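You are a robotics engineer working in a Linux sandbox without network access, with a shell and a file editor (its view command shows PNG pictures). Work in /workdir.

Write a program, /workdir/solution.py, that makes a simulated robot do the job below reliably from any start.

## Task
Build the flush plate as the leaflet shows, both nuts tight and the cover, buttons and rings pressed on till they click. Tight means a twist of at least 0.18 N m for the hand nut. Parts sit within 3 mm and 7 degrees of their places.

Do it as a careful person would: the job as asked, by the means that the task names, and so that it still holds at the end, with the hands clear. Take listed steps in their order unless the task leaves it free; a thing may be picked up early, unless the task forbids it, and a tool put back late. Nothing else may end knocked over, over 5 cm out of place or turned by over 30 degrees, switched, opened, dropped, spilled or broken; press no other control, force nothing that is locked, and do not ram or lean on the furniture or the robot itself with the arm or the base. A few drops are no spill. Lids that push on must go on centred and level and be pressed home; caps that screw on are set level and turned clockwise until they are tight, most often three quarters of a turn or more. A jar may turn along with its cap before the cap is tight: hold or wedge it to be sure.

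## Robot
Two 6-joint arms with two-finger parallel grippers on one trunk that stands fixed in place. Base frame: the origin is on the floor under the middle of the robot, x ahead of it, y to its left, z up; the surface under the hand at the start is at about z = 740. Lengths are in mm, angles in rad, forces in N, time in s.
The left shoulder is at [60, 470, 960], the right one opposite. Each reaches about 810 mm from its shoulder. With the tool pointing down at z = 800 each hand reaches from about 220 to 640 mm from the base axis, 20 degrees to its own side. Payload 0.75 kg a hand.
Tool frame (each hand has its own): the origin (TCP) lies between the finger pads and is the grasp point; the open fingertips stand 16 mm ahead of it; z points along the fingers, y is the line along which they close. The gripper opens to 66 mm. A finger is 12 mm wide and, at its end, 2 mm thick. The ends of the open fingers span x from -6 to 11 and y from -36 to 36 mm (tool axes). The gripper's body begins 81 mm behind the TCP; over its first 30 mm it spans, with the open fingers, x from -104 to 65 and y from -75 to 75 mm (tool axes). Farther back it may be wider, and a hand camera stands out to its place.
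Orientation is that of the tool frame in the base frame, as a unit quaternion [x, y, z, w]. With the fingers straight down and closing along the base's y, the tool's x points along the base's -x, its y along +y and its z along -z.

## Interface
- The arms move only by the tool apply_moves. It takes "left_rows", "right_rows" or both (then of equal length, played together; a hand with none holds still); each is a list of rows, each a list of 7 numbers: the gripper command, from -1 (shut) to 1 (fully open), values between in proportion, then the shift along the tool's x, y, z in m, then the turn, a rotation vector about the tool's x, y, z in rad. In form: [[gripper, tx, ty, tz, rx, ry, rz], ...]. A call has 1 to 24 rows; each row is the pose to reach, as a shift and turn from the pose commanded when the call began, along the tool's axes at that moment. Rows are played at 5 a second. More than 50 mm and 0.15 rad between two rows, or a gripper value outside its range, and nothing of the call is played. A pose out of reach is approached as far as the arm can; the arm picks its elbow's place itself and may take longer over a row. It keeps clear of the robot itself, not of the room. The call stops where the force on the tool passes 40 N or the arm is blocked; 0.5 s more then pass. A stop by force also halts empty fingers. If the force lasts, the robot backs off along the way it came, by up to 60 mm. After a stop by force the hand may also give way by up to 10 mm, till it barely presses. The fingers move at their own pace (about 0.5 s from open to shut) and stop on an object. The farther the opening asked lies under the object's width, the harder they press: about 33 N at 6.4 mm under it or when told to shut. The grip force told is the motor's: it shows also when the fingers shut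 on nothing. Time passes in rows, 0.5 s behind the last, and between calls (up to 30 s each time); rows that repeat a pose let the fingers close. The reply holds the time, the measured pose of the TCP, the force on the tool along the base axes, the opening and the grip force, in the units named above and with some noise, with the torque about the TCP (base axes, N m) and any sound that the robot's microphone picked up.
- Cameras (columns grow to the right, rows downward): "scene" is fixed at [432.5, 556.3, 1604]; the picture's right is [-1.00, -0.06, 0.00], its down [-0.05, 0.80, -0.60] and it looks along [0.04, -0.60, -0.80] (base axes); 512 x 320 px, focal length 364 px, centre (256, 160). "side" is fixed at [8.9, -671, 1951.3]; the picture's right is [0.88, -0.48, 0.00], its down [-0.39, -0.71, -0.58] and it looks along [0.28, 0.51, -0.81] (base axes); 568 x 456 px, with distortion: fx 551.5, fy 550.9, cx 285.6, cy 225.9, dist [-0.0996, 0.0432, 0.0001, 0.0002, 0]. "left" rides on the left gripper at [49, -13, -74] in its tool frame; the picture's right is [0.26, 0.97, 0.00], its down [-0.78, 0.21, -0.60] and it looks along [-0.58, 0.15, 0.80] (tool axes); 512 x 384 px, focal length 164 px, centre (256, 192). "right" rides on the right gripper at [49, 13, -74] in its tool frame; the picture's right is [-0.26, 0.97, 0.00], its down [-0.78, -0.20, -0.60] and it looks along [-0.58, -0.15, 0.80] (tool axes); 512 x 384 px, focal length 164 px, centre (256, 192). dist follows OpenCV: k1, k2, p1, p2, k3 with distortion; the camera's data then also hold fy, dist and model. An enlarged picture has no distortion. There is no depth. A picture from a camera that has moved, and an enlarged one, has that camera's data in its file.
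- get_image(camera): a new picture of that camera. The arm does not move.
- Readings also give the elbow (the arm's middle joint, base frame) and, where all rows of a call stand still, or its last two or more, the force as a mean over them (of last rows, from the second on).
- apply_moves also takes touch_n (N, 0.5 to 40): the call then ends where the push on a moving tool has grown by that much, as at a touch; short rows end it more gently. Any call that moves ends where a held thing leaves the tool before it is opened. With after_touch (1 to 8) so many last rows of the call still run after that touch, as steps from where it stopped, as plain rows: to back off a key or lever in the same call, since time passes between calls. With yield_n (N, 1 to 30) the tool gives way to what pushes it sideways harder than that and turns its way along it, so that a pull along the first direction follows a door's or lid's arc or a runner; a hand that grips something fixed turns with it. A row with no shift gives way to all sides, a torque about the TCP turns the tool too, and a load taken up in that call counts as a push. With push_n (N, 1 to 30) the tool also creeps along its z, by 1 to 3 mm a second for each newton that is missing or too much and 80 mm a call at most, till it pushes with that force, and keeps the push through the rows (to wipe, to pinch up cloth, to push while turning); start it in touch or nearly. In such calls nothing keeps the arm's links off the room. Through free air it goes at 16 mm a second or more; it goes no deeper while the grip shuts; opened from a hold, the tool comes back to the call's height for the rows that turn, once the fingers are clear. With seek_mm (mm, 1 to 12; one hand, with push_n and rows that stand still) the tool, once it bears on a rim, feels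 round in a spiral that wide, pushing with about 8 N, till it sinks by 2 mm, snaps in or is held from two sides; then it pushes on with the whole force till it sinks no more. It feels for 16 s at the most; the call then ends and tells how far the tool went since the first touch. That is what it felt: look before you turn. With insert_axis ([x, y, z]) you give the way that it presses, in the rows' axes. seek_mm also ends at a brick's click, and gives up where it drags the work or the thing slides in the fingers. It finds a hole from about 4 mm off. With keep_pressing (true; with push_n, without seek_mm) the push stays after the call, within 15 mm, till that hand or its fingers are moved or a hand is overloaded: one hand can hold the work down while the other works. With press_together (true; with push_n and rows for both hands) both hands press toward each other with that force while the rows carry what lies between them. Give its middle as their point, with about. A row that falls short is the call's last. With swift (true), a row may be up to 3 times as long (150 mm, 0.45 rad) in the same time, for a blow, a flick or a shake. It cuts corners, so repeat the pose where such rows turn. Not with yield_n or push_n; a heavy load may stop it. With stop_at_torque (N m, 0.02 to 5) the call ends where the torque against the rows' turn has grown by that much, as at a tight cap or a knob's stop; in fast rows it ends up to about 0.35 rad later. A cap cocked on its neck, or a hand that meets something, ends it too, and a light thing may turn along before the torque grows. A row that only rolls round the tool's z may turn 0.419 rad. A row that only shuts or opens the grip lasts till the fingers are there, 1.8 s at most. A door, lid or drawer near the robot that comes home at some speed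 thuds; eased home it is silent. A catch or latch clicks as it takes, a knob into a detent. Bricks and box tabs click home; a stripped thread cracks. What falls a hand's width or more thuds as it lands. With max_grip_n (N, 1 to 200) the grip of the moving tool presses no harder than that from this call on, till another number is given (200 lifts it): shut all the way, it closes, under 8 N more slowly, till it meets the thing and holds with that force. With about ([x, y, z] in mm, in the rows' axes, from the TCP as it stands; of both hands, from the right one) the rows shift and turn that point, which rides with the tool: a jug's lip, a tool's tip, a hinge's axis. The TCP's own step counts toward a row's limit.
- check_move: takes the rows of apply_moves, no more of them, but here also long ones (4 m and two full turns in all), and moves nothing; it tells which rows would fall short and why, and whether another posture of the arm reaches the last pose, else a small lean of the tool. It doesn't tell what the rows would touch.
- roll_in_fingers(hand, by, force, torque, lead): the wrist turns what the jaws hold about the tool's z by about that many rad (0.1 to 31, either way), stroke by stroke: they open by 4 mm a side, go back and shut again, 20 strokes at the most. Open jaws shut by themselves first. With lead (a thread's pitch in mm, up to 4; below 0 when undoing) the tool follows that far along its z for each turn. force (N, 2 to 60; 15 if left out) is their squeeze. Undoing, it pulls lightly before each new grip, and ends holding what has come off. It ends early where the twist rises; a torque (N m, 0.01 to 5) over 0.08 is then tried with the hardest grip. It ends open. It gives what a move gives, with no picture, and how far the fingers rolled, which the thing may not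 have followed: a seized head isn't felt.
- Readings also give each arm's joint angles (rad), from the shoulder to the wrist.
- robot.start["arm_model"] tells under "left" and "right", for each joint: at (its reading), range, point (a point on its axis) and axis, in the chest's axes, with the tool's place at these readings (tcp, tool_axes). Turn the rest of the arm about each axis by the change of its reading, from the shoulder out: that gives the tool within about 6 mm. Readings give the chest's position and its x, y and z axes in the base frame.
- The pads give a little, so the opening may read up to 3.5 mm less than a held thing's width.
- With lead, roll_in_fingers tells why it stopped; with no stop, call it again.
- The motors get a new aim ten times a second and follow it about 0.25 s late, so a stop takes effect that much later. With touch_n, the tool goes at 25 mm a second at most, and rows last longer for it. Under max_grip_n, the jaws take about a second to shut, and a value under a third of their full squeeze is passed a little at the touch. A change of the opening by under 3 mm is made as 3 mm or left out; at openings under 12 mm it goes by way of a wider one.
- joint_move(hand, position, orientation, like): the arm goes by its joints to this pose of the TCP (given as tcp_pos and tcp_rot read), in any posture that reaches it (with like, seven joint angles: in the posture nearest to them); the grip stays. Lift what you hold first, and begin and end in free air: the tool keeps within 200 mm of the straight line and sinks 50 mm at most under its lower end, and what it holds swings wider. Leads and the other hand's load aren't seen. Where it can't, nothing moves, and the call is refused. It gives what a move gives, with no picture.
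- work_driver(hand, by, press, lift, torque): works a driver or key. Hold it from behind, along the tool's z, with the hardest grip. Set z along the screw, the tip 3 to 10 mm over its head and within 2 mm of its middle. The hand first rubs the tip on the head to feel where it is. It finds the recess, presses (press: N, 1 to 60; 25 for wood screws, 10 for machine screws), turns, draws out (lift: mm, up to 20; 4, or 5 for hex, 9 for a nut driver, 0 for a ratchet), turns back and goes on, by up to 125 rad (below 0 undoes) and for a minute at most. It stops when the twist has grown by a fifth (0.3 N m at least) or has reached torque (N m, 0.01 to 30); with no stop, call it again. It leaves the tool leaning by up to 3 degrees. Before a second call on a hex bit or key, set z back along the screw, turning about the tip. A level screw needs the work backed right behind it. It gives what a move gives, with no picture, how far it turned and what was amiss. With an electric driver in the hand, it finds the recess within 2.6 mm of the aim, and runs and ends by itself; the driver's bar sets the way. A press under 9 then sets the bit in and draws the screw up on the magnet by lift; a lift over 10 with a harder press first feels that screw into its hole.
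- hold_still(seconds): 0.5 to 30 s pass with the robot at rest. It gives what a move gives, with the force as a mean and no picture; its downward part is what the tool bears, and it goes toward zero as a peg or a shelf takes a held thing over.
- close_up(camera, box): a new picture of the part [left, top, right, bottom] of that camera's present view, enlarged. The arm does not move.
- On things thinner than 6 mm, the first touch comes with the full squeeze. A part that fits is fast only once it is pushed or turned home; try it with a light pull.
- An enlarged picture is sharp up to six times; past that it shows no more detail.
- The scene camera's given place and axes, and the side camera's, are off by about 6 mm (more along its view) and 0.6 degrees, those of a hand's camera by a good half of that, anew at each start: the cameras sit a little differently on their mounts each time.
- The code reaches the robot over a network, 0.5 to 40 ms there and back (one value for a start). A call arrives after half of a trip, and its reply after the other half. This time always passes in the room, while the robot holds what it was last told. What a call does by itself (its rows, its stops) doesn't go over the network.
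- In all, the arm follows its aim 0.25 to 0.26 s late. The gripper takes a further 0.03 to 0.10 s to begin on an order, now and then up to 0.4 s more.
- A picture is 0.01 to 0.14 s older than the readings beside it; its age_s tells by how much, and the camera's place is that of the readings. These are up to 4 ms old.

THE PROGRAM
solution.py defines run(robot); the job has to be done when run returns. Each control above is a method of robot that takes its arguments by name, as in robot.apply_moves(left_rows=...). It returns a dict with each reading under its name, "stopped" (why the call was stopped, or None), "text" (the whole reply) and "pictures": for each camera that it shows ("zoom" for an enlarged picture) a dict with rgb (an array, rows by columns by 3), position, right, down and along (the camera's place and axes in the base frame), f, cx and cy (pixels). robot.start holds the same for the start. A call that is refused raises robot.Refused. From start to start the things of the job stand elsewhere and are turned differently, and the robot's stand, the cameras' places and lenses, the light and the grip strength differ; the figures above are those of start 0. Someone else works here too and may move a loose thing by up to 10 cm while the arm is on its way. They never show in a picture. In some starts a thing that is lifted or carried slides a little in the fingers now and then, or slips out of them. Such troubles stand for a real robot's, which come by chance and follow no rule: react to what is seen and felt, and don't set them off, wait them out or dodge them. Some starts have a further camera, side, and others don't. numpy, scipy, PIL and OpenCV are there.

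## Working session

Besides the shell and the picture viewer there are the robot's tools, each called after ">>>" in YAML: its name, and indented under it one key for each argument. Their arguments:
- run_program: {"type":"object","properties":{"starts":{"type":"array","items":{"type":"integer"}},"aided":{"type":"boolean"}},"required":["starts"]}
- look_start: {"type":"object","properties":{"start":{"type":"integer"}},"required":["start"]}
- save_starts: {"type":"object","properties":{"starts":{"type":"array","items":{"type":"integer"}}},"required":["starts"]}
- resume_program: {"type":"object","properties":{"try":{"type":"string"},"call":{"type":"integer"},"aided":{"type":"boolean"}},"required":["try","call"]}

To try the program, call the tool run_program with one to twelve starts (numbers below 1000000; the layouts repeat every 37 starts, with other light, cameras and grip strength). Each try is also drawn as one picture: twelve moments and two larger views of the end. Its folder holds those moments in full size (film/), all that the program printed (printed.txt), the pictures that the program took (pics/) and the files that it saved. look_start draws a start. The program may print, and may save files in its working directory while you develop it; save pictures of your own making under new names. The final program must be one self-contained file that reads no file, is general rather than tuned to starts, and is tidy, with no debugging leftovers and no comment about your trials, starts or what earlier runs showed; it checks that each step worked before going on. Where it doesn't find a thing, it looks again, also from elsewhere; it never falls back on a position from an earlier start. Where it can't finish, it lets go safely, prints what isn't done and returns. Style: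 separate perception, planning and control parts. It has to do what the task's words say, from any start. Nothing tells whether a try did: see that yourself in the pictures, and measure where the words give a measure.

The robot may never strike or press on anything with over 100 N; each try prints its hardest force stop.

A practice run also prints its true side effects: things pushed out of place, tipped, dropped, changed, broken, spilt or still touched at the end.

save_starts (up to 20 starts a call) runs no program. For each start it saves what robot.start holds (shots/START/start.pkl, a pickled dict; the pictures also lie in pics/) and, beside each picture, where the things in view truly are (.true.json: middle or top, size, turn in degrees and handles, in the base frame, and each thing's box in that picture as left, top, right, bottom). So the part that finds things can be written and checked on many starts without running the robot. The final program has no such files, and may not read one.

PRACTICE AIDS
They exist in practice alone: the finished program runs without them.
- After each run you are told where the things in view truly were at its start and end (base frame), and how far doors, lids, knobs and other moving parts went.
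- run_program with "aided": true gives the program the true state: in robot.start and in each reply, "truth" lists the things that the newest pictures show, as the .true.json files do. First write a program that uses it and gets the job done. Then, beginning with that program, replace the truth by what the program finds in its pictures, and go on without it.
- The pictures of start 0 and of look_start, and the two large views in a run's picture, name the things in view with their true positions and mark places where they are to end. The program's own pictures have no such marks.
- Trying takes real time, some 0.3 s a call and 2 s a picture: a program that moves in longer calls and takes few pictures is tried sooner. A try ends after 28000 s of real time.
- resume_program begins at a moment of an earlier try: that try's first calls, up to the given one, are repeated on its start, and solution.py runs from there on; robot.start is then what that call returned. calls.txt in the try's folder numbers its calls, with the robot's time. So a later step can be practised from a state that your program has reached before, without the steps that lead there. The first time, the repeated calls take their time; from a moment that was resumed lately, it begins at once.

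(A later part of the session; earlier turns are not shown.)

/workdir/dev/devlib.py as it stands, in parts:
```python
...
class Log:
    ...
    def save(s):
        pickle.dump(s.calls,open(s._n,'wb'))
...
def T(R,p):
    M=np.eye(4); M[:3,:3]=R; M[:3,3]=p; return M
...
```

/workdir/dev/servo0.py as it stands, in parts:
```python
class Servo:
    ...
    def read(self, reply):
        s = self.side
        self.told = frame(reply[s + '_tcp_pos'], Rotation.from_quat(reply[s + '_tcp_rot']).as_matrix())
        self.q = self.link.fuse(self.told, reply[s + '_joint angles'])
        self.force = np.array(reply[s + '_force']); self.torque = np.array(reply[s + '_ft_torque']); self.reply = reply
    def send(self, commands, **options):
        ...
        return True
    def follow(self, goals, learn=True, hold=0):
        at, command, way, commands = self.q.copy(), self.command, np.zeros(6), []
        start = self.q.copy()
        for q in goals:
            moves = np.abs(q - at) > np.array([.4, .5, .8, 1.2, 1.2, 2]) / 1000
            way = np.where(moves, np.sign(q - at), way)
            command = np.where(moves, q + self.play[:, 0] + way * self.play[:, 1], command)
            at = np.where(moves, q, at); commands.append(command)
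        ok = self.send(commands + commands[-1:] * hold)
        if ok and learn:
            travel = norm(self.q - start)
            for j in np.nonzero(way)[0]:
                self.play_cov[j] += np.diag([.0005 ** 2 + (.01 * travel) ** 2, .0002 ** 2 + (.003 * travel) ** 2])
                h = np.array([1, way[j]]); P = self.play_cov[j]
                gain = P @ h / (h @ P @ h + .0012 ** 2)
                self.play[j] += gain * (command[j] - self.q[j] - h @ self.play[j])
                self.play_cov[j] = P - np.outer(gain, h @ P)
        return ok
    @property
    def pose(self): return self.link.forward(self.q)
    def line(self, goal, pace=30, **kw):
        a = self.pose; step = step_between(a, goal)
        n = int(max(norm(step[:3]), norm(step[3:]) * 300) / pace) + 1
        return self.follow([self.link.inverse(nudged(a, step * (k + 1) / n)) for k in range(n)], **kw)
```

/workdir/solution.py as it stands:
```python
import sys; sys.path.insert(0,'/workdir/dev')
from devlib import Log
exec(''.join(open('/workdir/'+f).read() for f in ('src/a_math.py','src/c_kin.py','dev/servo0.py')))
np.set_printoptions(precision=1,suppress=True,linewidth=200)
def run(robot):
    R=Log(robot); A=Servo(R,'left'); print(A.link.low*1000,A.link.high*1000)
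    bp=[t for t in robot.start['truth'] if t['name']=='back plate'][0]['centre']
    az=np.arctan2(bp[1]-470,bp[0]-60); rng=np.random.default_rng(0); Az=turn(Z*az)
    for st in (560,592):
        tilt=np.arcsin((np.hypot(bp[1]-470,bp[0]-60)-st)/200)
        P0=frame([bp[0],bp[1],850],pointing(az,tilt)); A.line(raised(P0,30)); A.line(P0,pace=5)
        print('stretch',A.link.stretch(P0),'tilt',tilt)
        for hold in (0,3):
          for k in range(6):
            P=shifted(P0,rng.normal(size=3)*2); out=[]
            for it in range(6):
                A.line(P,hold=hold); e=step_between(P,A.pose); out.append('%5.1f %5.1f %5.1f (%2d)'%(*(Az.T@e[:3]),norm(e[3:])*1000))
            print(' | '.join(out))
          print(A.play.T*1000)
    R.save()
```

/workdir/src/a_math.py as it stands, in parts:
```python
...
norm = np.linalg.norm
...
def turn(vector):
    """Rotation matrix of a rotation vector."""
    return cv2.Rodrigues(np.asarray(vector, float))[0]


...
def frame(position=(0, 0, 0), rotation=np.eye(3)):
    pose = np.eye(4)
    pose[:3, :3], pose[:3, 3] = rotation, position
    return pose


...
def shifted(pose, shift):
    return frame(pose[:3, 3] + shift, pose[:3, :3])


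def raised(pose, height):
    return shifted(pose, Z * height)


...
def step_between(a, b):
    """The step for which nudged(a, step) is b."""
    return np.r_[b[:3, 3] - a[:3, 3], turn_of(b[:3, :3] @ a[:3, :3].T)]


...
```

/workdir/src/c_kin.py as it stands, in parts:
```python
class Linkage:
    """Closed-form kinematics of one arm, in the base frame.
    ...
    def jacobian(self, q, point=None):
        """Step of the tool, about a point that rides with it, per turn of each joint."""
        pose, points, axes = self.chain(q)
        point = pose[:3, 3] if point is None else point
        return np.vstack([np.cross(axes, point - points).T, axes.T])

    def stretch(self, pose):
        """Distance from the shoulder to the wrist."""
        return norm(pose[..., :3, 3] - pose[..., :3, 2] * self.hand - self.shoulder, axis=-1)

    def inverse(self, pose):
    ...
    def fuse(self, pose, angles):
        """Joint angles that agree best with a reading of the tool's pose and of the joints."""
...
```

```bash
cd /workdir; cat > dev/t2.py <<'E'
import pickle,sys
exec(open('/workdir/src/a_math.py').read()+open('/workdir/src/c_kin.py').read())
np.set_printoptions(precision=1,suppress=True,linewidth=220)
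def load(run,h='left'):
    L=pickle.load(open('/workdir/runs/%s/log.pkl'%run,'rb')); s=L[0][2]
    K=Linkage(s['arm_model'][h],np.array([0,0,960.]))
    told=lambda r:frame(r[h+'_tcp_pos'],Rotation.from_quat(r[h+'_tcp_rot']).as_matrix())
    C=told(s); out=[]
    for name,kw,r,tag in L[1:]:
        if name=='joint_move' and kw['hand']==h: C=frame(kw['position'],Rotation.from_quat(kw['orientation']).as_matrix())
        elif name!='apply_moves' or h+'_rows' not in kw: continue
        else:
            w=np.array(kw[h+'_rows'][-1]); C=C@frame(w[1:4]*1000,turn(w[4:]))
        q=K.fuse(told(r),r[h+'_joint angles']); J=K.jacobian(q)
        tau=-(J[:3].T@np.array(r[h+'_force'])/1000+J[3:].T@np.array(r[h+'_ft_torque']))
        out.append(dict(C=C,q=q,qc=K.inverse(C),tau=tau,r=r,kw=kw,tag=tag,P=told(r)))
        if r['stopped']: C=told(r)
    return K,s,out
if __name__=='__main__':
    K,s,O=load(sys.argv[1]); a,b=int(sys.argv[2]),int(sys.argv[3]); q0=O[a]['q']
    for o in O[a:b]:
        print(' | '.join('%6.1f %6.1f %5.2f'%((o['qc'][j]-q0[j])*1e3,(o['q'][j]-q0[j])*1e3,o['tau'][j]) for j in range(5)))
E
python3 dev/t2.py 010_start10 110 146; head -3 runs/010_start10/printed.txt
```

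```text
  -3.2    0.0  0.17 |  -15.6    0.0  1.04 |   24.0    0.0  1.23 |    3.4    0.0  0.16 |  -15.6    0.0  0.87
  -3.5   -0.3  0.35 |  -15.0    0.1 -0.27 |   22.7    6.1 -0.28 |    0.2   -3.5  0.02 |  -15.6   -8.7 -0.15
  -3.5   -0.3 -0.30 |  -55.4  -20.5  1.85 |   52.9   33.2  4.47 |    0.2   -4.2 -0.19 |  -15.6   -6.4  4.48
  -3.5    0.1 -0.35 |  -18.2   -5.8 -1.96 |   29.5   -2.0 -3.65 |    2.3   -4.7 -0.22 |  -31.6  -12.3 -3.46
  -3.5   -1.0 -0.04 |  -18.0   -0.0 -1.60 |   44.6    2.8 -2.73 |    3.3   -2.4  0.08 |  -22.8    0.2 -2.49
   3.5    1.4 -0.23 |  -48.0    0.5  1.59 |   49.0    0.1  4.26 |    3.3   -3.0 -0.02 |  -31.1   -4.7  4.50
  -3.2    1.6 -0.85 |  -51.0   -8.0 -1.81 |   53.8   14.0 -0.77 |    3.3   -3.1 -0.16 |  -32.7  -10.2  0.25
  -4.0    1.2 -0.21 |  -20.7   -7.1  2.08 |   39.7   16.4  2.53 |    3.3   -2.6  0.02 |  -26.9  -15.3  1.87
  -4.0    1.0 -0.31 |   35.5   53.6 -2.21 |  -64.7 -106.4 -3.32 |    3.3   -3.2 -0.15 |   23.2   49.1 -3.22
  -4.0    1.0 -0.32 |    3.9   44.5  1.78 |  -41.7  -71.8  4.05 |    3.3   -3.1 -0.04 |   10.5   27.5  4.43
  -4.0    0.8 -0.36 |   34.4   43.6  1.58 |  -58.1  -75.4  1.80 |    3.3   -3.1 -0.01 |   18.6   27.3  1.38
   3.5    1.1 -0.00 |   37.7   44.1  1.50 |  -65.7  -72.8  1.83 |    3.3   -3.1  0.12 |   24.3   25.3  1.49
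   3.5    2.6  0.27 |   40.1   44.2 -1.91 |  -72.9  -87.5 -3.27 |    3.3   -4.1 -0.02 |   29.7   40.8 -3.30
  -3.1   -0.2  0.29 |   42.4   51.0  1.58 |  -74.0  -93.2  1.54 |    3.3   -1.3  0.19 |   22.1   34.3  1.04
  -5.2    0.3  0.33 |   -7.3   30.0  0.72 |  -39.7  -61.8  3.41 |    1.0   -4.6  0.00 |   27.5   36.2  4.29
  -6.0   -0.2  0.26 |   23.9   26.2 -1.29 |  -54.0  -66.7 -2.58 |    3.6   -2.4  0.11 |   27.5   40.8 -2.69
  -6.5   -0.8  0.76 |   26.4   34.6  2.09 |  -55.4  -68.6  2.26 |    3.6   -3.0  0.30 |   22.4   29.9  1.67
  -6.8   -0.7 -0.79 |   -5.9   33.0 -1.63 |  -55.9  -79.1  0.46 |    3.6   -3.1 -0.15 |   28.8   41.3  1.88
  -7.1   -1.2 -0.17 |   -6.6   22.8 -2.13 |  -43.2  -70.0 -1.80 |    3.6   -3.0 -0.09 |   24.7   42.8 -0.97
  -7.1   -3.3  0.07 |   26.6   36.4  0.23 |  -43.2  -73.8 -0.90 |    3.6   -0.8  0.11 |   21.8   42.2 -1.48
   3.0   -0.6  0.65 |  -29.1   -3.5  1.66 |   20.2   18.9  4.44 |    1.6   -1.1  0.25 |  -18.6  -14.8  4.60
   4.7    3.5 -0.63 |    3.1    0.1 -1.60 |    0.3    2.3 -3.44 |    0.3   -1.4 -0.26 |   -7.8   -4.8 -3.41
  -3.7    0.3 -0.19 |    6.7   11.4 -2.22 |   -4.9  -18.3 -3.78 |   -0.4   -0.3 -0.14 |   -5.7    4.9 -3.52
   4.1    1.1  0.11 |  -22.5    7.6  1.04 |    4.6   -2.4  4.04 |   -1.5   -6.2 -0.03 |  -11.1   -8.4  4.57
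   4.4    2.4  0.29 |  -23.2    3.5 -2.16 |   -0.3  -19.5 -1.95 |    2.0   -6.8  0.16 |   -7.4    5.5 -1.10
  -2.8    2.4 -0.12 |    4.7   21.2 -1.75 |    5.0  -34.8 -3.04 |    4.4   -6.0  0.03 |   -8.9   14.7 -2.92
  11.4    9.2  0.14 |  -11.1   23.4  1.69 |  -21.9  -79.0  2.21 |    5.0   -0.3  0.09 |    5.4   36.9  1.90
  11.4   11.0  0.24 |  -12.7   28.0  1.26 |   -4.6  -35.3  3.84 |   -0.8   -7.6 -0.05 |   -2.2   12.8  4.32
   4.3   10.3  0.28 |  -16.5   25.3 -2.66 |   -3.1  -34.9 -1.29 |    4.3   -6.9  0.12 |   -3.0   17.5  0.12
   3.7   10.1  0.16 |  -18.6   21.5  0.77 |   -5.4  -35.7  3.34 |    5.8   -4.6  0.13 |   -3.0   15.0  3.99
   3.3    9.6 -0.18 |  -19.1   20.4 -1.51 |   -7.1  -35.3  0.67 |    5.8   -4.5  0.04 |   -2.8   15.2  2.00
   3.2    7.1 -0.44 |  -19.1   17.3 -2.31 |   -8.7  -41.9 -1.52 |    5.8   -3.6 -0.05 |   -1.8   21.1 -0.45
  -8.5   -5.3  0.14 |  -51.4   -7.7  1.10 |   53.8   15.9  4.13 |    5.8   -1.8  0.20 |  -30.6   -7.5  4.58
  -0.3   -1.7  0.21 |  -53.6  -12.4  2.09 |   58.5   25.6  4.68 |    5.8   -1.0  0.17 |  -33.9  -11.9  4.61
  -7.7   -4.0 -0.44 |  -53.6  -14.1  1.27 |   56.7   26.1  3.93 |    3.6   -1.8 -0.07 |  -33.9  -11.5  4.20
  -1.0   -4.7  0.08 |  -27.7  -13.5  1.52 |   55.3   30.5  1.64 |    3.6   -1.4  0.17 |  -34.5  -19.1  1.07
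[-3054.3 -3190.   -161.3 -3053.8 -1832.7 -3055.2] [3054.4 -153.1 2910.5 3054.9 2199.  3053.5]
stretch 566.0846678701408 tilt 0.2724330978232769
 -1.3  -0.5  -2.2 ( 6) |   0.1  -0.4   2.4 ( 3) |   0.9  -0.5   0.3 ( 4) |  -2.5  -1.2  -1.4 (10) |   0.5  -1.3  -0.1 ( 6) |  -0.2   0.2  -1.5 ( 8)
```

```bash
cd /workdir; cat > dev/t3.py <<'E'
from t2 import *
K,s,O=load(sys.argv[1]); a,b=int(sys.argv[2]),int(sys.argv[3]); q0=O[a]['q']
for o in O[a:b]:
    A=turn(Z*o['q'][0]).T; F=A@o['r']['left_force']; M=A@o['r']['left_ft_torque']
    print('F',F,'M',M*10,' lag',(o['qc']-o['q'])*1e3, 'dC',A@(o['C']-o['P'])[:3,3])
E
cd dev; python3 t3.py 010_start10 110 126; python3 t3.py 010_start10 50 66
```

```text
F [ 5.3 -0.3  1.1] M [-1.   2.   0.1]  lag [ -3.2 -15.6  24.    3.4 -15.6   0.7] dC [-0.1 -1.3  2.1]
F [-1.3 -0.6 -0.4] M [ 0.9 -1.2  0. ]  lag [ -3.2 -15.1  16.7   3.8  -6.9   5.4] dC [-0.5 -1.2  4. ]
F [23.5  0.5 -0.8] M [ 0.9  1.7 -0.2]  lag [ -3.2 -34.9  19.7   4.4  -9.2   3. ] dC [ 1.2 -1.1 15.1]
F [-18.5   0.5  -0.4] M [ 1.1 -2.2  0.3]  lag [ -3.6 -12.4  31.5   7.1 -19.2   1.1] dC [-1.3 -0.8 -2.1]
F [-13.2   0.1  -0.5] M [-1.  -1.5 -0.1]  lag [ -2.5 -18.   41.8   5.6 -23.   -4. ] dC [-2.2 -0.4 -1.9]
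F [24.   0.4 -1.3] M [-0.6  2.3 -0.3]  lag [  2.2 -48.5  48.9   6.2 -26.3  -3.1] dC [ 0.1  2.5 14.5]
F [ 0.6  1.4 -3.4] M [-1.1 -2.1  0.1]  lag [ -4.8 -43.   39.8   6.3 -22.5  -2.1] dC [ 0.6 -1.7 14. ]
F [10.2  0.2  1.9] M [-0.7  1.9  0.7]  lag [ -5.2 -13.6  23.3   5.9 -11.6  -1.8] dC [-1.1 -2.   1.1]
F [-17.2   0.5  -0.9] M [ 0.4 -2.1 -0.3]  lag [ -5.  -18.1  41.7   6.4 -25.8  -1.7] dC [-0.9 -1.8 -1.7]
F [23.4  0.6 -1.1] M [-0.7  2.  -0.2]  lag [ -5.  -40.6  30.2   6.3 -16.9  -1.7] dC [ 1.8 -1.8 15.7]
F [8.  0.6 1.5] M [-1.1  2.4 -0.2]  lag [-4.8 -9.2 17.3  6.4 -8.7 -1.2] dC [-0.6 -1.7  0.3]
F [ 8.2 -0.   1.2] M [-1.1  1.7  0.1]  lag [ 2.3 -6.4  7.1  6.3 -1.   6.8] dC [-0.4  2.7  1.7]
F [-17.4  -0.4  -0.3] M [ 1.1 -1.6  0. ]  lag [  0.9  -4.1  14.5   7.3 -11.   -4.3] dC [-0.2  2.  -1.9]
F [ 6.  -0.5  1.8] M [-1.  2.  0.]  lag [ -2.8  -8.6  19.1   4.5 -12.2  -1.5] dC [-0.3 -0.9 -0.6]
F [21.8 -0.5 -2.7] M [ 1.  -0.2 -0.2]  lag [ -5.6 -37.2  22.    5.6  -8.7  -3.5] dC [ 1.2 -2.3 16. ]
F [-14.2  -0.4   0.1] M [-0.4 -1.3 -0.3]  lag [ -5.8  -2.2  12.7   6.  -13.3  -1.6] dC [ 0.5 -2.4 -2.4]
F [18.7 -0.7 -2.1] M [-0.9  1.9  0.3]  lag [  5.4 -31.4  13.7   0.1  -8.8   8.4] dC [ 1.5  3.4 15. ]
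F [17.4 -0.6 -2.1] M [-0.5  2.2 -0.1]  lag [  5.9 -31.4  16.   -1.3 -11.5  11.2] dC [ 1.4  3.4 14.4]
F [20.2  0.3 -3.7] M [ 0.7  2.4 -0.3]  lag [  2.2 -27.7   4.5   7.7   0.3  -3.4] dC [ 1.7  2.7 15.5]
F [-14.6  -0.1   1.1] M [ 0.3 -1.2 -0.3]  lag [-4.6  3.1 -5.7  8.7  3.5 -5.3] dC [ 0.4 -1.3 -0.1]
F [-5.4  0.2  0.2] M [ 0.7 -0.9  0.1]  lag [-6.   3.2 -8.4 11.1  6.9 -5.7] dC [ 0.5 -1.8  0.6]
F [-14.9  -0.2   0.6] M [-0.7 -2.3  0.3]  lag [-2.8 -1.4  6.5  4.5 -8.5 -0.5] dC [ 0.2 -1.  -1. ]
F [16.5  0.  -2.4] M [-0.5 -0.7  0.1]  lag [ -0.9 -31.5  17.5   2.   -9.1  -0.4] dC [ 0.5 -0.2 13.8]
F [10.7 -1.  -2.9] M [ 0.3 -1.9 -0.3]  lag [  4.  -31.5  20.7   1.2 -11.9  -0.7] dC [ 0.2  2.7 12.7]
F [16.  -0.4 -2.1] M [ 0.3  1.5 -0.1]  lag [  4.  -31.7  22.2  -0.  -14.5  -0.6] dC [ 0.3  2.4 12.5]
F [14.5 -0.4 -1.7] M [ 0.2  1.4 -0.2]  lag [  3.9 -31.6  24.1  -0.9 -16.8  -0.7] dC [ 0.3  2.2 11.9]
F [15.5  0.2 -0.9] M [-0.2  2.  -0.2]  lag [  4.2 -31.4  23.6  -1.3 -16.7   1.1] dC [ 0.3  2.4 11.9]
F [14.9  0.2 -1.7] M [ 0.1  1.8 -0.2]  lag [  4.1 -30.9  24.   -2.  -17.8   1.1] dC [ 0.4  2.2 11.6]
F [17.8 -1.3 -2.1] M [ 1.1  2.1 -0.5]  lag [  2.6 -32.2  22.2   3.9 -16.2  -0.1] dC [ 0.7  2.3 12.9]
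F [15.3  0.9 -2.6] M [-0.8  1.5 -0.2]  lag [ -3.8 -31.3  12.9  10.5  -8.7  -0.1] dC [ 1.6 -0.5 15.2]
F [ 1.  -0.1 -4.3] M [-1.1 -2.4  0.5]  lag [ -3.9 -27.2  -1.7  11.   -2.5  -1.9] dC [ 3.6 -0.5 17.4]
F [-15.1   0.4   0.7] M [-0.  -2.1 -0.1]  lag [-3.8  1.3  2.2  7.9 -3.6 -5.8] dC [-0.  -1.  -1.3]
```

```bash
cd /workdir/dev; cat > t3.py <<'E'
from t2 import *
K,s,O=load(sys.argv[1]); a,b=int(sys.argv[2]),int(sys.argv[3]); q0=O[a]['q']
for o in O[a:b]:
    A=turn(Z*o['q'][0]).T; F=A@o['r']['left_force']; M=A@o['r']['left_ft_torque']
    print(o['tag'][0],'qc',(o['qc']-q0)[[1,2,4]]*1e3,'q',(o['q']-q0)[[1,2,4]]*1e3,'F',F[[0,2]],'M %.2f'%M[1], 'err',A@(o['P']-o['C'])[:3,3], '%.1f'%(1e3*(A@step_between(o['C'],o['P'])[3:])[1]), int(K.stretch(o['P'])))
E
python3 t3.py 008_start5 70 138
```

```text
down qc [  6.1   7.9 -12.3] q [0. 0. 0.] F [1.9 3.2] M 0.27 err [ 0.9 -2.2  5.3] -2.3 498
down qc [  7.2   8.5 -14. ] q [ 0.1  2.3 -3. ] F [2.6 3.8] M 0.27 err [ 0.7 -2.3  5.4] -2.7 497
down qc [  8.3   9.2 -15.7] q [ 2.   1.7 -2.7] F [-1.2  2.8] M 0.23 err [ 0.7 -2.3  5.2] -0.4 497
down qc [  9.4   9.8 -17.4] q [ 4.1  2.2 -3. ] F [-1.1  3.6] M 0.27 err [ 0.3 -2.2  4.5] 1.5 497
down qc [ 10.5  10.4 -19.1] q [ 4.3  2.2 -3.1] F [-2.1  3.5] M 0.28 err [ 0.3 -2.2  5.1] 1.5 497
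down qc [ 11.6  10.9 -20.8] q [ 6.3  2.6 -5.8] F [-1.2  2.4] M 0.30 err [ 0.5 -2.2  4.7] 1.3 497
down qc [ 12.7  11.5 -22.5] q [ 7.9  3.3 -8.1] F [-2.7  3.3] M 0.27 err [ 0.5 -2.2  4.5] 1.3 497
down qc [ 13.8  12.1 -24.2] q [ 8.   3.3 -8.2] F [-1.6  3.7] M 0.25 err [ 0.5 -2.2  5.1] 1.3 497
down qc [ 15.   12.7 -25.8] q [  9.9   3.6 -11.6] F [-0.8  3.7] M 0.24 err [ 0.8 -2.   4.9] -0.5 497
down qc [ 16.1  13.3 -27.5] q [ 10.1   3.9 -11.8] F [-1.3  3.4] M 0.29 err [ 0.7 -1.9  5.4] -0.5 497
down qc [ 17.2  13.8 -29.2] q [ 12.6   3.2 -13.1] F [-2.7  3.2] M 0.28 err [ 1. -2.  5.] 1.3 497
down qc [ 18.3  14.4 -30.9] q [ 13.8   4.1 -15.7] F [-1.3  4.1] M 0.31 err [ 1.  -1.9  4.9] -0.5 497
rad qc [ 19.1  13.  -30.2] q [ 13.8   4.7 -16.8] F [0.8 3.3] M 0.27 err [ 0.7 -1.9  4.8] -0.5 497
rad qc [ 19.9  11.5 -29.6] q [ 14.    5.  -16.9] F [0.6 2.8] M 0.24 err [ 0.4 -1.9  4.6] -0.5 497
rad qc [ 20.6  10.1 -28.9] q [ 14.8   4.6 -17.4] F [-2.4  2.3] M 0.16 err [ 0.3 -1.9  4.3] -0.5 497
rad qc [ 21.4   8.7 -28.3] q [ 15.    4.6 -17.5] F [-3.3  1.9] M 0.06 err [ 0.  -1.9  4.2] -0.5 497
rad qc [ 22.2   7.3 -27.6] q [ 15.3   4.2 -16.6] F [-4.2  1.3] M 0.10 err [-0.3 -1.9  4.1] 1.3 497
rad qc [ 23.    5.8 -27. ] q [ 16.    4.2 -17. ] F [-7.1  1.9] M -0.03 err [-0.5 -2.   3.7] 1.3 497
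rad qc [ 23.7   4.4 -26.3] q [ 16.5   4.  -17.3] F [-7.   2.6] M 0.00 err [-0.7 -1.9  3.5] 1.3 497
rad qc [ 24.5   3.  -25.7] q [ 16.7   4.  -17.4] F [-6.3  2.7] M 0.06 err [-1.  -1.9  3.4] 1.3 497
rad qc [ 25.3   1.5 -25. ] q [ 16.7   4.  -17.4] F [-5.5  2.1] M 0.05 err [-1.2 -1.9  3.4] 1.3 497
rad qc [ 26.1   0.1 -24.3] q [ 17.2   3.6 -17.4] F [-6.1  2.4] M 0.05 err [-1.4 -2.   3.3] 1.3 497
rad qc [ 26.8  -1.3 -23.7] q [ 17.6   3.8 -17.7] F [-9.7  0.6] M -0.21 err [-1.7 -1.9  3. ] 1.3 497
rad qc [ 27.6  -2.8 -23. ] q [ 17.7   3.6 -17.7] F [-10.    1.6] M -0.19 err [-1.9 -1.8  3. ] 1.3 497
rad qc [ 28.4  -4.2 -22.4] q [ 21.    0.  -16.4] F [-12.5   0.3] M -0.30 err [-1.6 -1.9  2.3] 3.8 498
rad qc [ 29.2  -5.7 -21.7] q [ 21.1  -0.4 -16.3] F [-10.9   0.7] M -0.28 err [-1.7 -1.9  2.4] 3.8 498
rad qc [ 29.9  -7.1 -21. ] q [ 21.3  -0.9 -16.4] F [-11.    0.9] M -0.25 err [-1.8 -1.9  2.4] 3.8 498
rad qc [ 30.7  -8.5 -20.4] q [ 22.6  -4.1 -13.3] F [-11.9   1.3] M -0.26 err [-1.8 -1.9  2.5] 3.8 498
rad qc [ 31.5 -10.  -19.7] q [ 22.9  -4.5 -13.4] F [-11.3   0.2] M -0.29 err [-1.9 -1.9  2.5] 3.8 499
rad qc [ 32.3 -11.4 -19. ] q [ 23.7  -5.2 -13.7] F [-10.6   1.1] M -0.26 err [-1.9 -1.8  2.3] 3.8 499
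rad qc [ 33.1 -12.9 -18.4] q [ 24.1  -5.9 -13.2] F [-10.3   1.1] M -0.25 err [-2.1 -1.9  2.3] 3.8 499
rad qc [ 33.9 -14.3 -17.7] q [ 25.   -7.7 -11.9] F [-10.6   1.3] M -0.26 err [-2.1 -1.8  2.3] 3.8 499
rad qc [ 34.6 -15.8 -17. ] q [ 25.2  -8.1 -12. ] F [-11.7   0.9] M -0.29 err [-2.2 -1.8  2.3] 3.8 499
rad qc [ 35.4 -17.2 -16.4] q [ 25.6  -9.1 -11.3] F [-11.8   0.5] M -0.27 err [-2.4 -1.8  2.4] 3.8 499
rad qc [ 36.2 -18.7 -15.7] q [ 25.4  -9.5 -10.1] F [-12.3   1. ] M -0.28 err [-2.7 -1.8  2.5] 3.8 499
rad qc [ 37.  -20.2 -15. ] q [ 26.  -10.4 -10. ] F [-11.2   0.8] M -0.28 err [-2.8 -1.8  2.5] 3.8 499
rad qc [ 37.8 -21.6 -14.4] q [ 27.  -11.8  -9.8] F [-12.3   1.1] M -0.33 err [-2.7 -1.9  2.4] 3.8 500
rad qc [ 38.6 -23.1 -13.7] q [ 29.3 -14.6  -9.1] F [-11.7   0.7] M -0.26 err [-2.4 -1.7  2. ] 3.8 500
rad qc [ 39.4 -24.5 -13. ] q [ 30.3 -16.1  -8.7] F [-12.2   0.4] M -0.27 err [-2.4 -1.7  1.9] 3.8 500
rad qc [ 40.1 -26.  -12.4] q [ 31.6 -17.8  -8.3] F [-12.    1.2] M -0.28 err [-2.4 -1.7  1.7] 3.8 501
rad qc [ 40.9 -27.5 -11.7] q [ 31.7 -18.2  -8.3] F [-11.8   0.3] M -0.25 err [-2.5 -1.7  1.8] 3.8 501
rad qc [ 41.7 -28.9 -11. ] q [ 32.8 -19.7  -7.2] F [-11.7   0.5] M -0.26 err [-2.6 -1.7  1.6] 3.8 501
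rad qc [ 42.5 -30.4 -10.3] q [ 33.  -20.5  -6.5] F [-10.8  -0.2] M -0.27 err [-2.8 -1.7  1.7] 3.8 501
rad qc [ 43.3 -31.9  -9.6] q [ 34.4 -22.3  -6.4] F [-12.1   1.6] M -0.29 err [-2.6 -1.7  1.5] 3.8 501
rad qc [ 44.1 -33.3  -9. ] q [ 35.9 -24.2  -6.1] F [-11.7   1.5] M -0.31 err [-2.5 -1.7  1.3] 3.8 502
rad qc [ 44.9 -34.8  -8.3] q [ 38.4 -28.7  -3.4] F [-11.5   1. ] M -0.26 err [-2.1 -1.7  1.2] 3.8 502
rad qc [ 45.7 -36.3  -7.6] q [ 38.5 -29.2  -3.4] F [-12.2   0.1] M -0.29 err [-2.2 -1.7  1.3] 3.8 503
rad qc [ 46.5 -37.8  -6.9] q [ 38.7 -29.4  -3.4] F [-11.    0.5] M -0.29 err [-2.4 -1.6  1.3] 3.8 503
down qc [ 47.6 -37.2  -8.6] q [ 39.3 -30.6  -2.7] F [-8.6  1.2] M -0.14 err [-2.2 -1.6  2. ] 3.8 503
down qc [ 48.7 -36.6 -10.2] q [ 39.7 -30.6  -2.9] F [-7.8  1.2] M 0.01 err [-2.2 -1.6  2.5] 3.8 503
down qc [ 49.8 -36.1 -11.9] q [ 40.  -31.   -3.6] F [-2.8  2.7] M 0.30 err [-2.  -1.5  3.2] 3.8 503
down qc [ 50.9 -35.5 -13.6] q [ 40.2 -31.   -3.7] F [-3.8  2.9] M 0.22 err [-2.  -1.5  3.8] 3.8 503
down qc [ 52.  -35.  -15.2] q [ 40.4 -31.   -3.7] F [-5.1  2.9] M 0.20 err [-2.  -1.5  4.4] 4.1 503
down qc [ 53.1 -34.5 -16.8] q [ 42.7 -31.8  -5.9] F [-4.   2.5] M 0.31 err [-1.6 -1.5  4.2] 4.1 503
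down qc [ 54.2 -33.9 -18.5] q [ 44.1 -30.9  -7.7] F [-3.6  2.8] M 0.27 err [-1.7 -1.5  3.9] 4.1 503
down qc [ 55.4 -33.4 -20.1] q [ 44.3 -30.9  -7.8] F [-3.9  2.3] M 0.27 err [-1.7 -1.5  4.5] 4.1 503
down qc [ 56.5 -32.9 -21.8] q [ 46.  -31.9  -9.4] F [-3.5  2.3] M 0.24 err [-1.3 -1.4  4.7] 4.1 503
down qc [ 57.6 -32.4 -23.4] q [ 46.2 -31.9  -9.5] F [-3.3  2.8] M 0.31 err [-1.3 -1.4  5.3] 4.1 503
down qc [ 58.7 -31.9 -25. ] q [ 48.9 -31.9 -12.3] F [-3.4  3.3] M 0.25 err [-1.1 -1.5  4.7] 4.1 503
down qc [ 59.9 -31.4 -26.7] q [ 50.8 -32.1 -13.3] F [-4.2  3.1] M 0.28 err [-1.1 -1.3  4.4] 4.1 503
down qc [ 61.  -30.9 -28.3] q [ 51.  -31.5 -14.5] F [-3.7  2.9] M 0.30 err [-1.1 -1.3  4.9] 4.1 503
down qc [ 62.2 -30.4 -29.9] q [ 52.  -31.4 -17.2] F [-3.3  2.9] M 0.30 err [-0.7 -1.3  5.2] 1.8 503
down qc [ 63.3 -29.9 -31.6] q [ 53.5 -31.7 -16.7] F [-5.   3.7] M 0.28 err [-0.9 -1.6  5.1] 4.1 503
down qc [ 64.5 -29.5 -33.2] q [ 54.8 -32.  -18.9] F [-2.8  2.8] M 0.27 err [-0.6 -1.6  5.3] 1.8 503
down qc [ 65.6 -29.  -34.8] q [ 54.6 -31.2 -22.2] F [-1.  4.] M 0.24 err [-0.3 -1.5  6.1] -0.7 503
down qc [ 66.8 -28.5 -36.4] q [ 56.3 -30.8 -23.7] F [-2.8  3.3] M 0.29 err [-0.3 -1.3  5.8] -0.7 503
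down qc [ 67.9 -28.1 -38. ] q [ 58.2 -30.6 -25.7] F [-1.1  3.1] M 0.25 err [-0.3 -1.4  5.5] -0.7 503
down qc [ 69.1 -27.6 -39.6] q [ 58.6 -30.6 -25.9] F [-1.8  2.3] M 0.23 err [-0.3 -1.4  6. ] -0.7 503
```

```bash
cd /workdir; python3 - <<'E'
s=open('dev/servo0.py').read()
a=s.index('    def follow'); b=s.index('    @property')
s=s[:a]+'''    PLAY = np.array([2.0, 13, 3, 2.0, 2.0, 2.5]) / 1000
    slack = np.zeros(6)
    def follow(self, goals, hold=0, **kw):
        q0, c0 = self.q.copy(), self.command.copy()
        at, command, slack, commands = q0, c0, self.slack, []
        for q in goals:
            moves = np.abs(q - at) > np.array([.5, .5, .8, 1.2, 1.2, 2]) / 1000
            taut = np.where(moves, np.sign(q - at) * self.PLAY, slack)
            command = command + np.where(moves, q - at, 0) + taut - slack
            at, slack = np.where(moves, q, at), taut; commands.append(command)
        ok = self.send(commands + commands[-1:] * hold, **kw)
        far = np.abs(at - q0) > 0.03
        self.slack = np.where(far, slack, np.clip(self.slack + (self.command - c0) - (self.q - q0), -self.PLAY, self.PLAY)) * ok
        return ok
    def trim(self, goal, **kw):
        e = step_between(self.pose, goal); J = self.link.jacobian(self.q)
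        W = 1 / np.array([.2, .2, .5, .012, .012, .012])
        for free in ([0, 1, 3, 4, 5], [0, 3, 4, 5]):
            dq = np.zeros(6); dq[free] = np.linalg.lstsq(J[:, free] * W[:, None], e * W, rcond=None)[0]
            if dq[1] >= 0: break
            W[2] = 0
        return self.follow([self.q + dq], **kw)
'''+s[b:]
open('dev/servo0.py','w').write(s)
s=open('solution.py').read()
a=s.index('        for hold in')
s=s[:a]+'''        for hold in (0,2):
          for k in range(6):
            P=shifted(P0,rng.normal(size=3)*2); out=[]
            A.line(raised(P,25)); A.line(raised(P,5),pace=4)
            for it in range(7):
                e=step_between(P,A.pose); out.append('%4.1f %4.1f %4.1f(%2d)'%(*(Az.T@e[:3]),norm(e[3:])*1000))
                A.trim(raised(P,max(0,2-it)),hold=hold)
            A.trim(raised(P,-4),hold=hold); e=step_between(P,A.pose); out.append('%4.1f %4.1f %4.1f(%2d)'%(*(Az.T@e[:3]),norm(e[3:])*1000))
            print('|'.join(out))
    R.save()
'''
open('solution.py','w').write(s)
E
```

```text
(no output)
```

>>> run_program:
  starts: [10]
  aided: true

```text
start 10: the program ran to its end; ended at 247 s after 244 calls; force stops 0; side effects: none; picture: runs/011_start10/film.png
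truly, at the start (base frame, mm): cross brace middle [607.0, 255.0, 764.0], turned -90.0 degrees; red push rod middle [384.0, 130.0, 766.0], turned 140.0 degrees; return spring middle [444.0, 142.0, 756.0], turned -75.0 degrees; blue push rod middle [356.0, 211.0, 766.0], turned -173.0 degrees; return spring middle [521.0, 315.0, 756.0], turned -78.0 degrees; hand nut middle [337.0, 166.0, 757.0], turned 95.0 degrees; large flush button middle [344.0, -113.0, 761.0], turned -22.0 degrees; hand nut middle [322.0, 91.0, 757.0], turned -36.0 degrees; small flush button middle [337.0, -187.0, 761.0], turned -50.0 degrees; cover plate middle [496.0, -219.0, 767.0], turned -90.0 degrees; large trim ring middle [517.0, 180.0, 754.0], turned -90.0 degrees; small trim ring middle [348.0, -11.0, 754.0], turned -115.0 degrees; back plate middle [472.0, 15.0, 769.0], turned -90.0 degrees; flush plate leaflet middle [634.0, -55.0, 897.0], turned -90.0 degrees; flush plate board middle [502.0, 5.0, 749.0], turned -90.0 degrees; guest soap middle [385.0, -380.0, 751.0], turned -90.0 degrees
truly, at the end (base frame, mm): cross brace middle [607.0, 255.0, 764.0], turned -90.0 degrees; red push rod middle [384.0, 130.0, 766.0], turned 140.0 degrees; return spring middle [444.0, 142.0, 756.0], turned -75.0 degrees; blue push rod middle [356.0, 211.0, 766.0], turned -173.0 degrees; return spring middle [521.0, 315.0, 756.0], turned -78.0 degrees; hand nut middle [337.0, 166.0, 757.0], turned 95.0 degrees; large flush button middle [344.0, -113.0, 761.0], turned -22.0 degrees; hand nut middle [322.0, 91.0, 757.0], turned -36.0 degrees; small flush button middle [337.0, -187.0, 761.0], turned -50.0 degrees; cover plate middle [496.0, -219.0, 767.0], turned -90.0 degrees; large trim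 ring middle [517.0, 180.0, 754.0], turned -90.0 degrees; small trim ring middle [348.0, -11.0, 754.0], turned -115.0 degrees; back plate middle [472.0, 15.0, 769.0], turned -90.0 degrees; flush plate board middle [502.0, 5.0, 749.0], turned -90.0 degrees; flush plate leaflet middle [634.0, -55.0, 897.0], turned -90.0 degrees; guest soap middle [385.0, -380.0, 751.0], turned -90.0 degrees
4 11.0( 9)|-1.6 -1.3 -0.0(17)|-0.6 -0.0 -1.0(13)|-0.0  1.1 -1.0(10)| 0.0 -0.1 -1.1(11)| 0.8  0.0 -0.9( 7)| 0.5  0.8 -0.8(11)|-1.3 -0.2 -6.8(25)
 2.1 -0.0 11.4(11)| 0.6 -0.9  2.4( 5)|-0.6 -0.9 -0.2(10)|-1.1  0.1 -2.5(15)| 1.3 -0.4 -2.4( 1)| 1.1 -0.3 -2.9( 4)|-0.7 -0.1 -3.7(12)| 1.1  0.2 -3.7( 5)
 0.3  0.1  9.0( 6)|-1.1  0.9  0.3(12)| 1.1 -0.1  0.4( 1)| 1.1 -0.1  0.3( 0)|-0.4  0.2 -0.3(12)|-0.4  0.2 -0.4(12)| 0.2 -0.5 -2.6( 6)|-0.3 -0.8 -3.4(10)
 1.3  0.8 10.5( 9)|-0.2 -0.3  0.8( 7)|-0.1  0.8  0.8( 5)|-0.6  0.9 -1.8(10)|-0.5  0.9 -1.8(10)| 0.5  0.1 -4.5( 4)| 0.3 -0.1 -4.6( 5)|-1.3  0.7 -4.0(16)
stretch 598.6169757839745 tilt 0.10929304751054748
-1.8 -0.7 -2.0(15)| 1.9 -0.3  2.8( 2)|-2.8 -0.4 -11.3(24)|-0.9 -0.8 -10.8(20)|-0.3 -0.3 -18.6(18)| 0.0 -0.2 -20.8(17)|-0.0  0.5 -20.9(16)|-2.0 -0.1 -18.5(26)
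 5.1  1.9 19.1(28)|-3.8 -0.0 -9.5(33)|-0.4  0.1 -13.4(21)|-2.5 -0.2 -27.6(36)| 3.7 -0.2 -8.6( 5)| 1.2 -0.9 -1.2( 8)|-1.0 -0.7 -4.3(19)| 1.3  0.6 -1.6( 6)
-0.7  0.3  3.4( 3)|-1.9  0.9 -5.6( 6)| 0.2  0.4 -3.4( 6)| 1.3  0.6 -1.7(11)|-2.0 -0.9 -7.5( 8)| 1.0 -0.6 -4.0(11)| 1.0  1.4 -3.8(11)| 1.7  0.3  1.8(12)
-0.0 -0.6  6.6( 5)| 2.0 -0.5 12.1(14)| 0.3 -0.6  4.7( 3)|-0.6 -0.7 -1.1( 4)|-0.3 -0.8 -3.8( 8)| 1.1 -0.2 -4.1( 2)| 0.5  1.3 -5.9( 5)| 2.4  1.1 -3.9( 4)
-2.2 -0.2  1.9( 9)|-0.1  0.5  5.1( 6)| 0.5  0.8  0.4(10)| 1.2  0.8  2.2(14)|-0.6 -1.5  2.4( 8)| 0.3  0.1  0.7( 8)| 0.1  0.1  0.5( 8)| 0.6  0.2 -2.6(10)
 3.1 -2.0 14.1(16)|-2.2 -0.2 -3.9(27)|-0.5 -0.4 -6.8(20)| 0.3  0.2 -4.6(17)|-1.3  0.3 -12.2(27)|-0.2  0.9 -14.0(23)| 0.6  0.8 -12.3(18)| 0.4 -0.5 -13.1(18)
-0.5  0.2  5.0( 2)| 0.5  0.3  5.1( 6)|-0.3 -0.3  1.6( 3)|-0.2  0.4 -1.9( 7)| 0.3  0.6 -2.8( 6)|-2.3 -1.1 -11.0(17)|-0.4 -1.0 -11.3( 8)|-0.3  0.8 -4.6( 7)
-0.5 -0.7  4.2( 4)|-1.5 -0.6 -2.9( 2)| 2.0  0.2  4.7(16)|-1.6 -0.3 -7.1( 4)| 0.4  0.4 -3.1( 7)|-0.5  0.4 -2.8( 3)| 0.4  0.6 -0.3( 6)| 2.7  0.0 -0.7(16)
-0.7  0.2 -3.2(15)|-0.2  0.4 -1.9( 5)| 1.0 -1.0  2.4( 3)| 0.5 -0.6  4.9( 1)|-1.4 -0.1 -3.3(10)| 0.4  0.0 -8.1( 3)| 0.4  0.0 -7.9( 3)| 0.1 -0.1 -7.2( 3)
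 1.8  0.6 12.9(12)|-0.0  0.3  3.3( 1)| 0.2  0.0  1.1( 1)| 0.1 -0.0  0.8( 1)| 0.3 -0.0 -1.0( 2)| 0.3  0.5 -1.2( 3)|-1.2  0.2 -3.1( 7)|-2.7 -0.9 -14.0(22)
-6.4 -0.8 -14.8(30)| 0.7  0.2 -7.5( 5)|-2.2  1.5 -13.3(10)| 2.0  1.5 -8.8(13)| 0.3  0.0 -9.0( 4)|-1.6  0.0 -12.4( 6)| 1.5  0.1 -10.6(10)|-2.0 -0.4 -14.1( 6)
 3.5  0.3 16.4(15)|-2.4 -0.5 -6.9(31)|-0.0 -0.8 -11.3(21)|-0.6 -0.7 -11.1(23)| 1.5 -0.6 -5.3(13)|-2.5  0.4 -15.1(34)| 0.6  0.4 -12.9(19)| 0.7 -0.3 -10.7(18)
```

```bash
cd /workdir; cat runs/011_start10/printed.txt | head -16
```

```text
[-3054.3 -3190.   -161.3 -3053.8 -1832.7 -3055.2] [3054.4 -153.1 2910.5 3054.9 2199.  3053.5]
stretch 566.0846678701408 tilt 0.2724330978232769
 0.5 -0.2 10.5( 2)| 1.4  0.8  4.7( 4)| 0.6  0.0  1.5( 3)| 0.2 -0.1  0.1( 4)|-1.7 -0.2 -3.5(10)|-1.1 -0.7 -3.2(11)|-0.4 -0.6 -3.1( 9)| 2.4 -0.1 -3.5( 3)
 1.5 -0.0 11.4( 2)|-0.3 -1.2  2.7( 7)|-1.2 -0.5 -2.4(13)| 0.5 -0.5 -2.8(10)| 0.2 -0.4 -4.7( 9)|-0.5  0.4 -4.4(14)|-0.3  0.4 -4.2(14)| 0.7  0.4 -5.3( 9)
 1.2  0.1  9.0( 7)| 0.5  0.1  3.3( 1)|-0.1  0.3  0.5( 1)|-0.6 -0.4 -1.9( 4)|-0.7 -0.2 -2.6( 8)| 1.2 -0.7 -2.8( 6)| 0.4 -3.0 -3.0( 6)|-1.4  0.0 -4.6( 8)
 2.3  1.4 10.5( 8)|-0.9  0.6  2.0( 8)|-1.1 -0.0 -1.7(10)|-0.9 -1.5 -2.5(12)|-0.1 -1.2 -3.3( 9)| 0.1  0.6 -3.4( 8)| 0.7  0.8 -3.3( 7)|-1.5  0.2 -7.4(12)
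 1.7 -0.1 11.7( 9)| 1.5 -0.7  1.8( 1)|-0.8 -0.7 -0.8(10)|-1.3 -0.6 -2.5(14)| 1.1 -0.4 -2.4( 4)| 1.2  0.7 -2.4( 7)|-0.4  0.3 -3.7(11)|-0.6  0.2 -4.7(12)
 0.8  1.4 11.4( 7)| 0.2  1.7  2.6( 3)| 0.1 -0.2  0.5( 1)|-0.2 -0.7  0.0( 2)|-0.7 -0.9 -2.5( 7)| 0.0  0.0 -4.3( 6)|-0.3  0.2 -6.1( 7)| 0.5 -0.8 -4.3( 4)
 2.4 -0.1 11.1(10)|-1.4 -0.4  0.4(10)|-1.4  0.3 -2.6(14)| 0.7  0.2 -1.7( 7)| 0.9  0.4 -2.4( 6)|-0.4  0.3 -3.1(12)| 0.1  0.3 -1.8(13)|-0.2  0.8 -4.3(11)
-2.0 -0.8  2.1( 5)|-1.4 -0.2  2.7( 1)| 0.9 -0.3  3.3(12)|-0.5  0.5 -0.9( 3)| 1.5 -0.3 -1.3(13)| 1.3  0.7 -1.3(12)|-1.8 -0.0 -4.3( 3)| 0.6 -0.1 -2.3( 8)
 2.2 -1.4 11.0( 9)|-1.6 -1.3 -0.0(17)|-0.6 -0.0 -1.0(13)|-0.0  1.1 -1.0(10)| 0.0 -0.1 -1.1(11)| 0.8  0.0 -0.9( 7)| 0.5  0.8 -0.8(11)|-1.3 -0.2 -6.8(25)
 2.1 -0.0 11.4(11)| 0.6 -0.9  2.4( 5)|-0.6 -0.9 -0.2(10)|-1.1  0.1 -2.5(15)| 1.3 -0.4 -2.4( 1)| 1.1 -0.3 -2.9( 4)|-0.7 -0.1 -3.7(12)| 1.1  0.2 -3.7( 5)
 0.3  0.1  9.0( 6)|-1.1  0.9  0.3(12)| 1.1 -0.1  0.4( 1)| 1.1 -0.1  0.3( 0)|-0.4  0.2 -0.3(12)|-0.4  0.2 -0.4(12)| 0.2 -0.5 -2.6( 6)|-0.3 -0.8 -3.4(10)
 1.3  0.8 10.5( 9)|-0.2 -0.3  0.8( 7)|-0.1  0.8  0.8( 5)|-0.6  0.9 -1.8(10)|-0.5  0.9 -1.8(10)| 0.5  0.1 -4.5( 4)| 0.3 -0.1 -4.6( 5)|-1.3  0.7 -4.0(16)
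stretch 598.6169757839745 tilt 0.10929304751054748
-1.8 -0.7 -2.0(15)| 1.9 -0.3  2.8( 2)|-2.8 -0.4 -11.3(24)|-0.9 -0.8 -10.8(20)|-0.3 -0.3 -18.6(18)| 0.0 -0.2 -20.8(17)|-0.0  0.5 -20.9(16)|-2.0 -0.1 -18.5(26)
```

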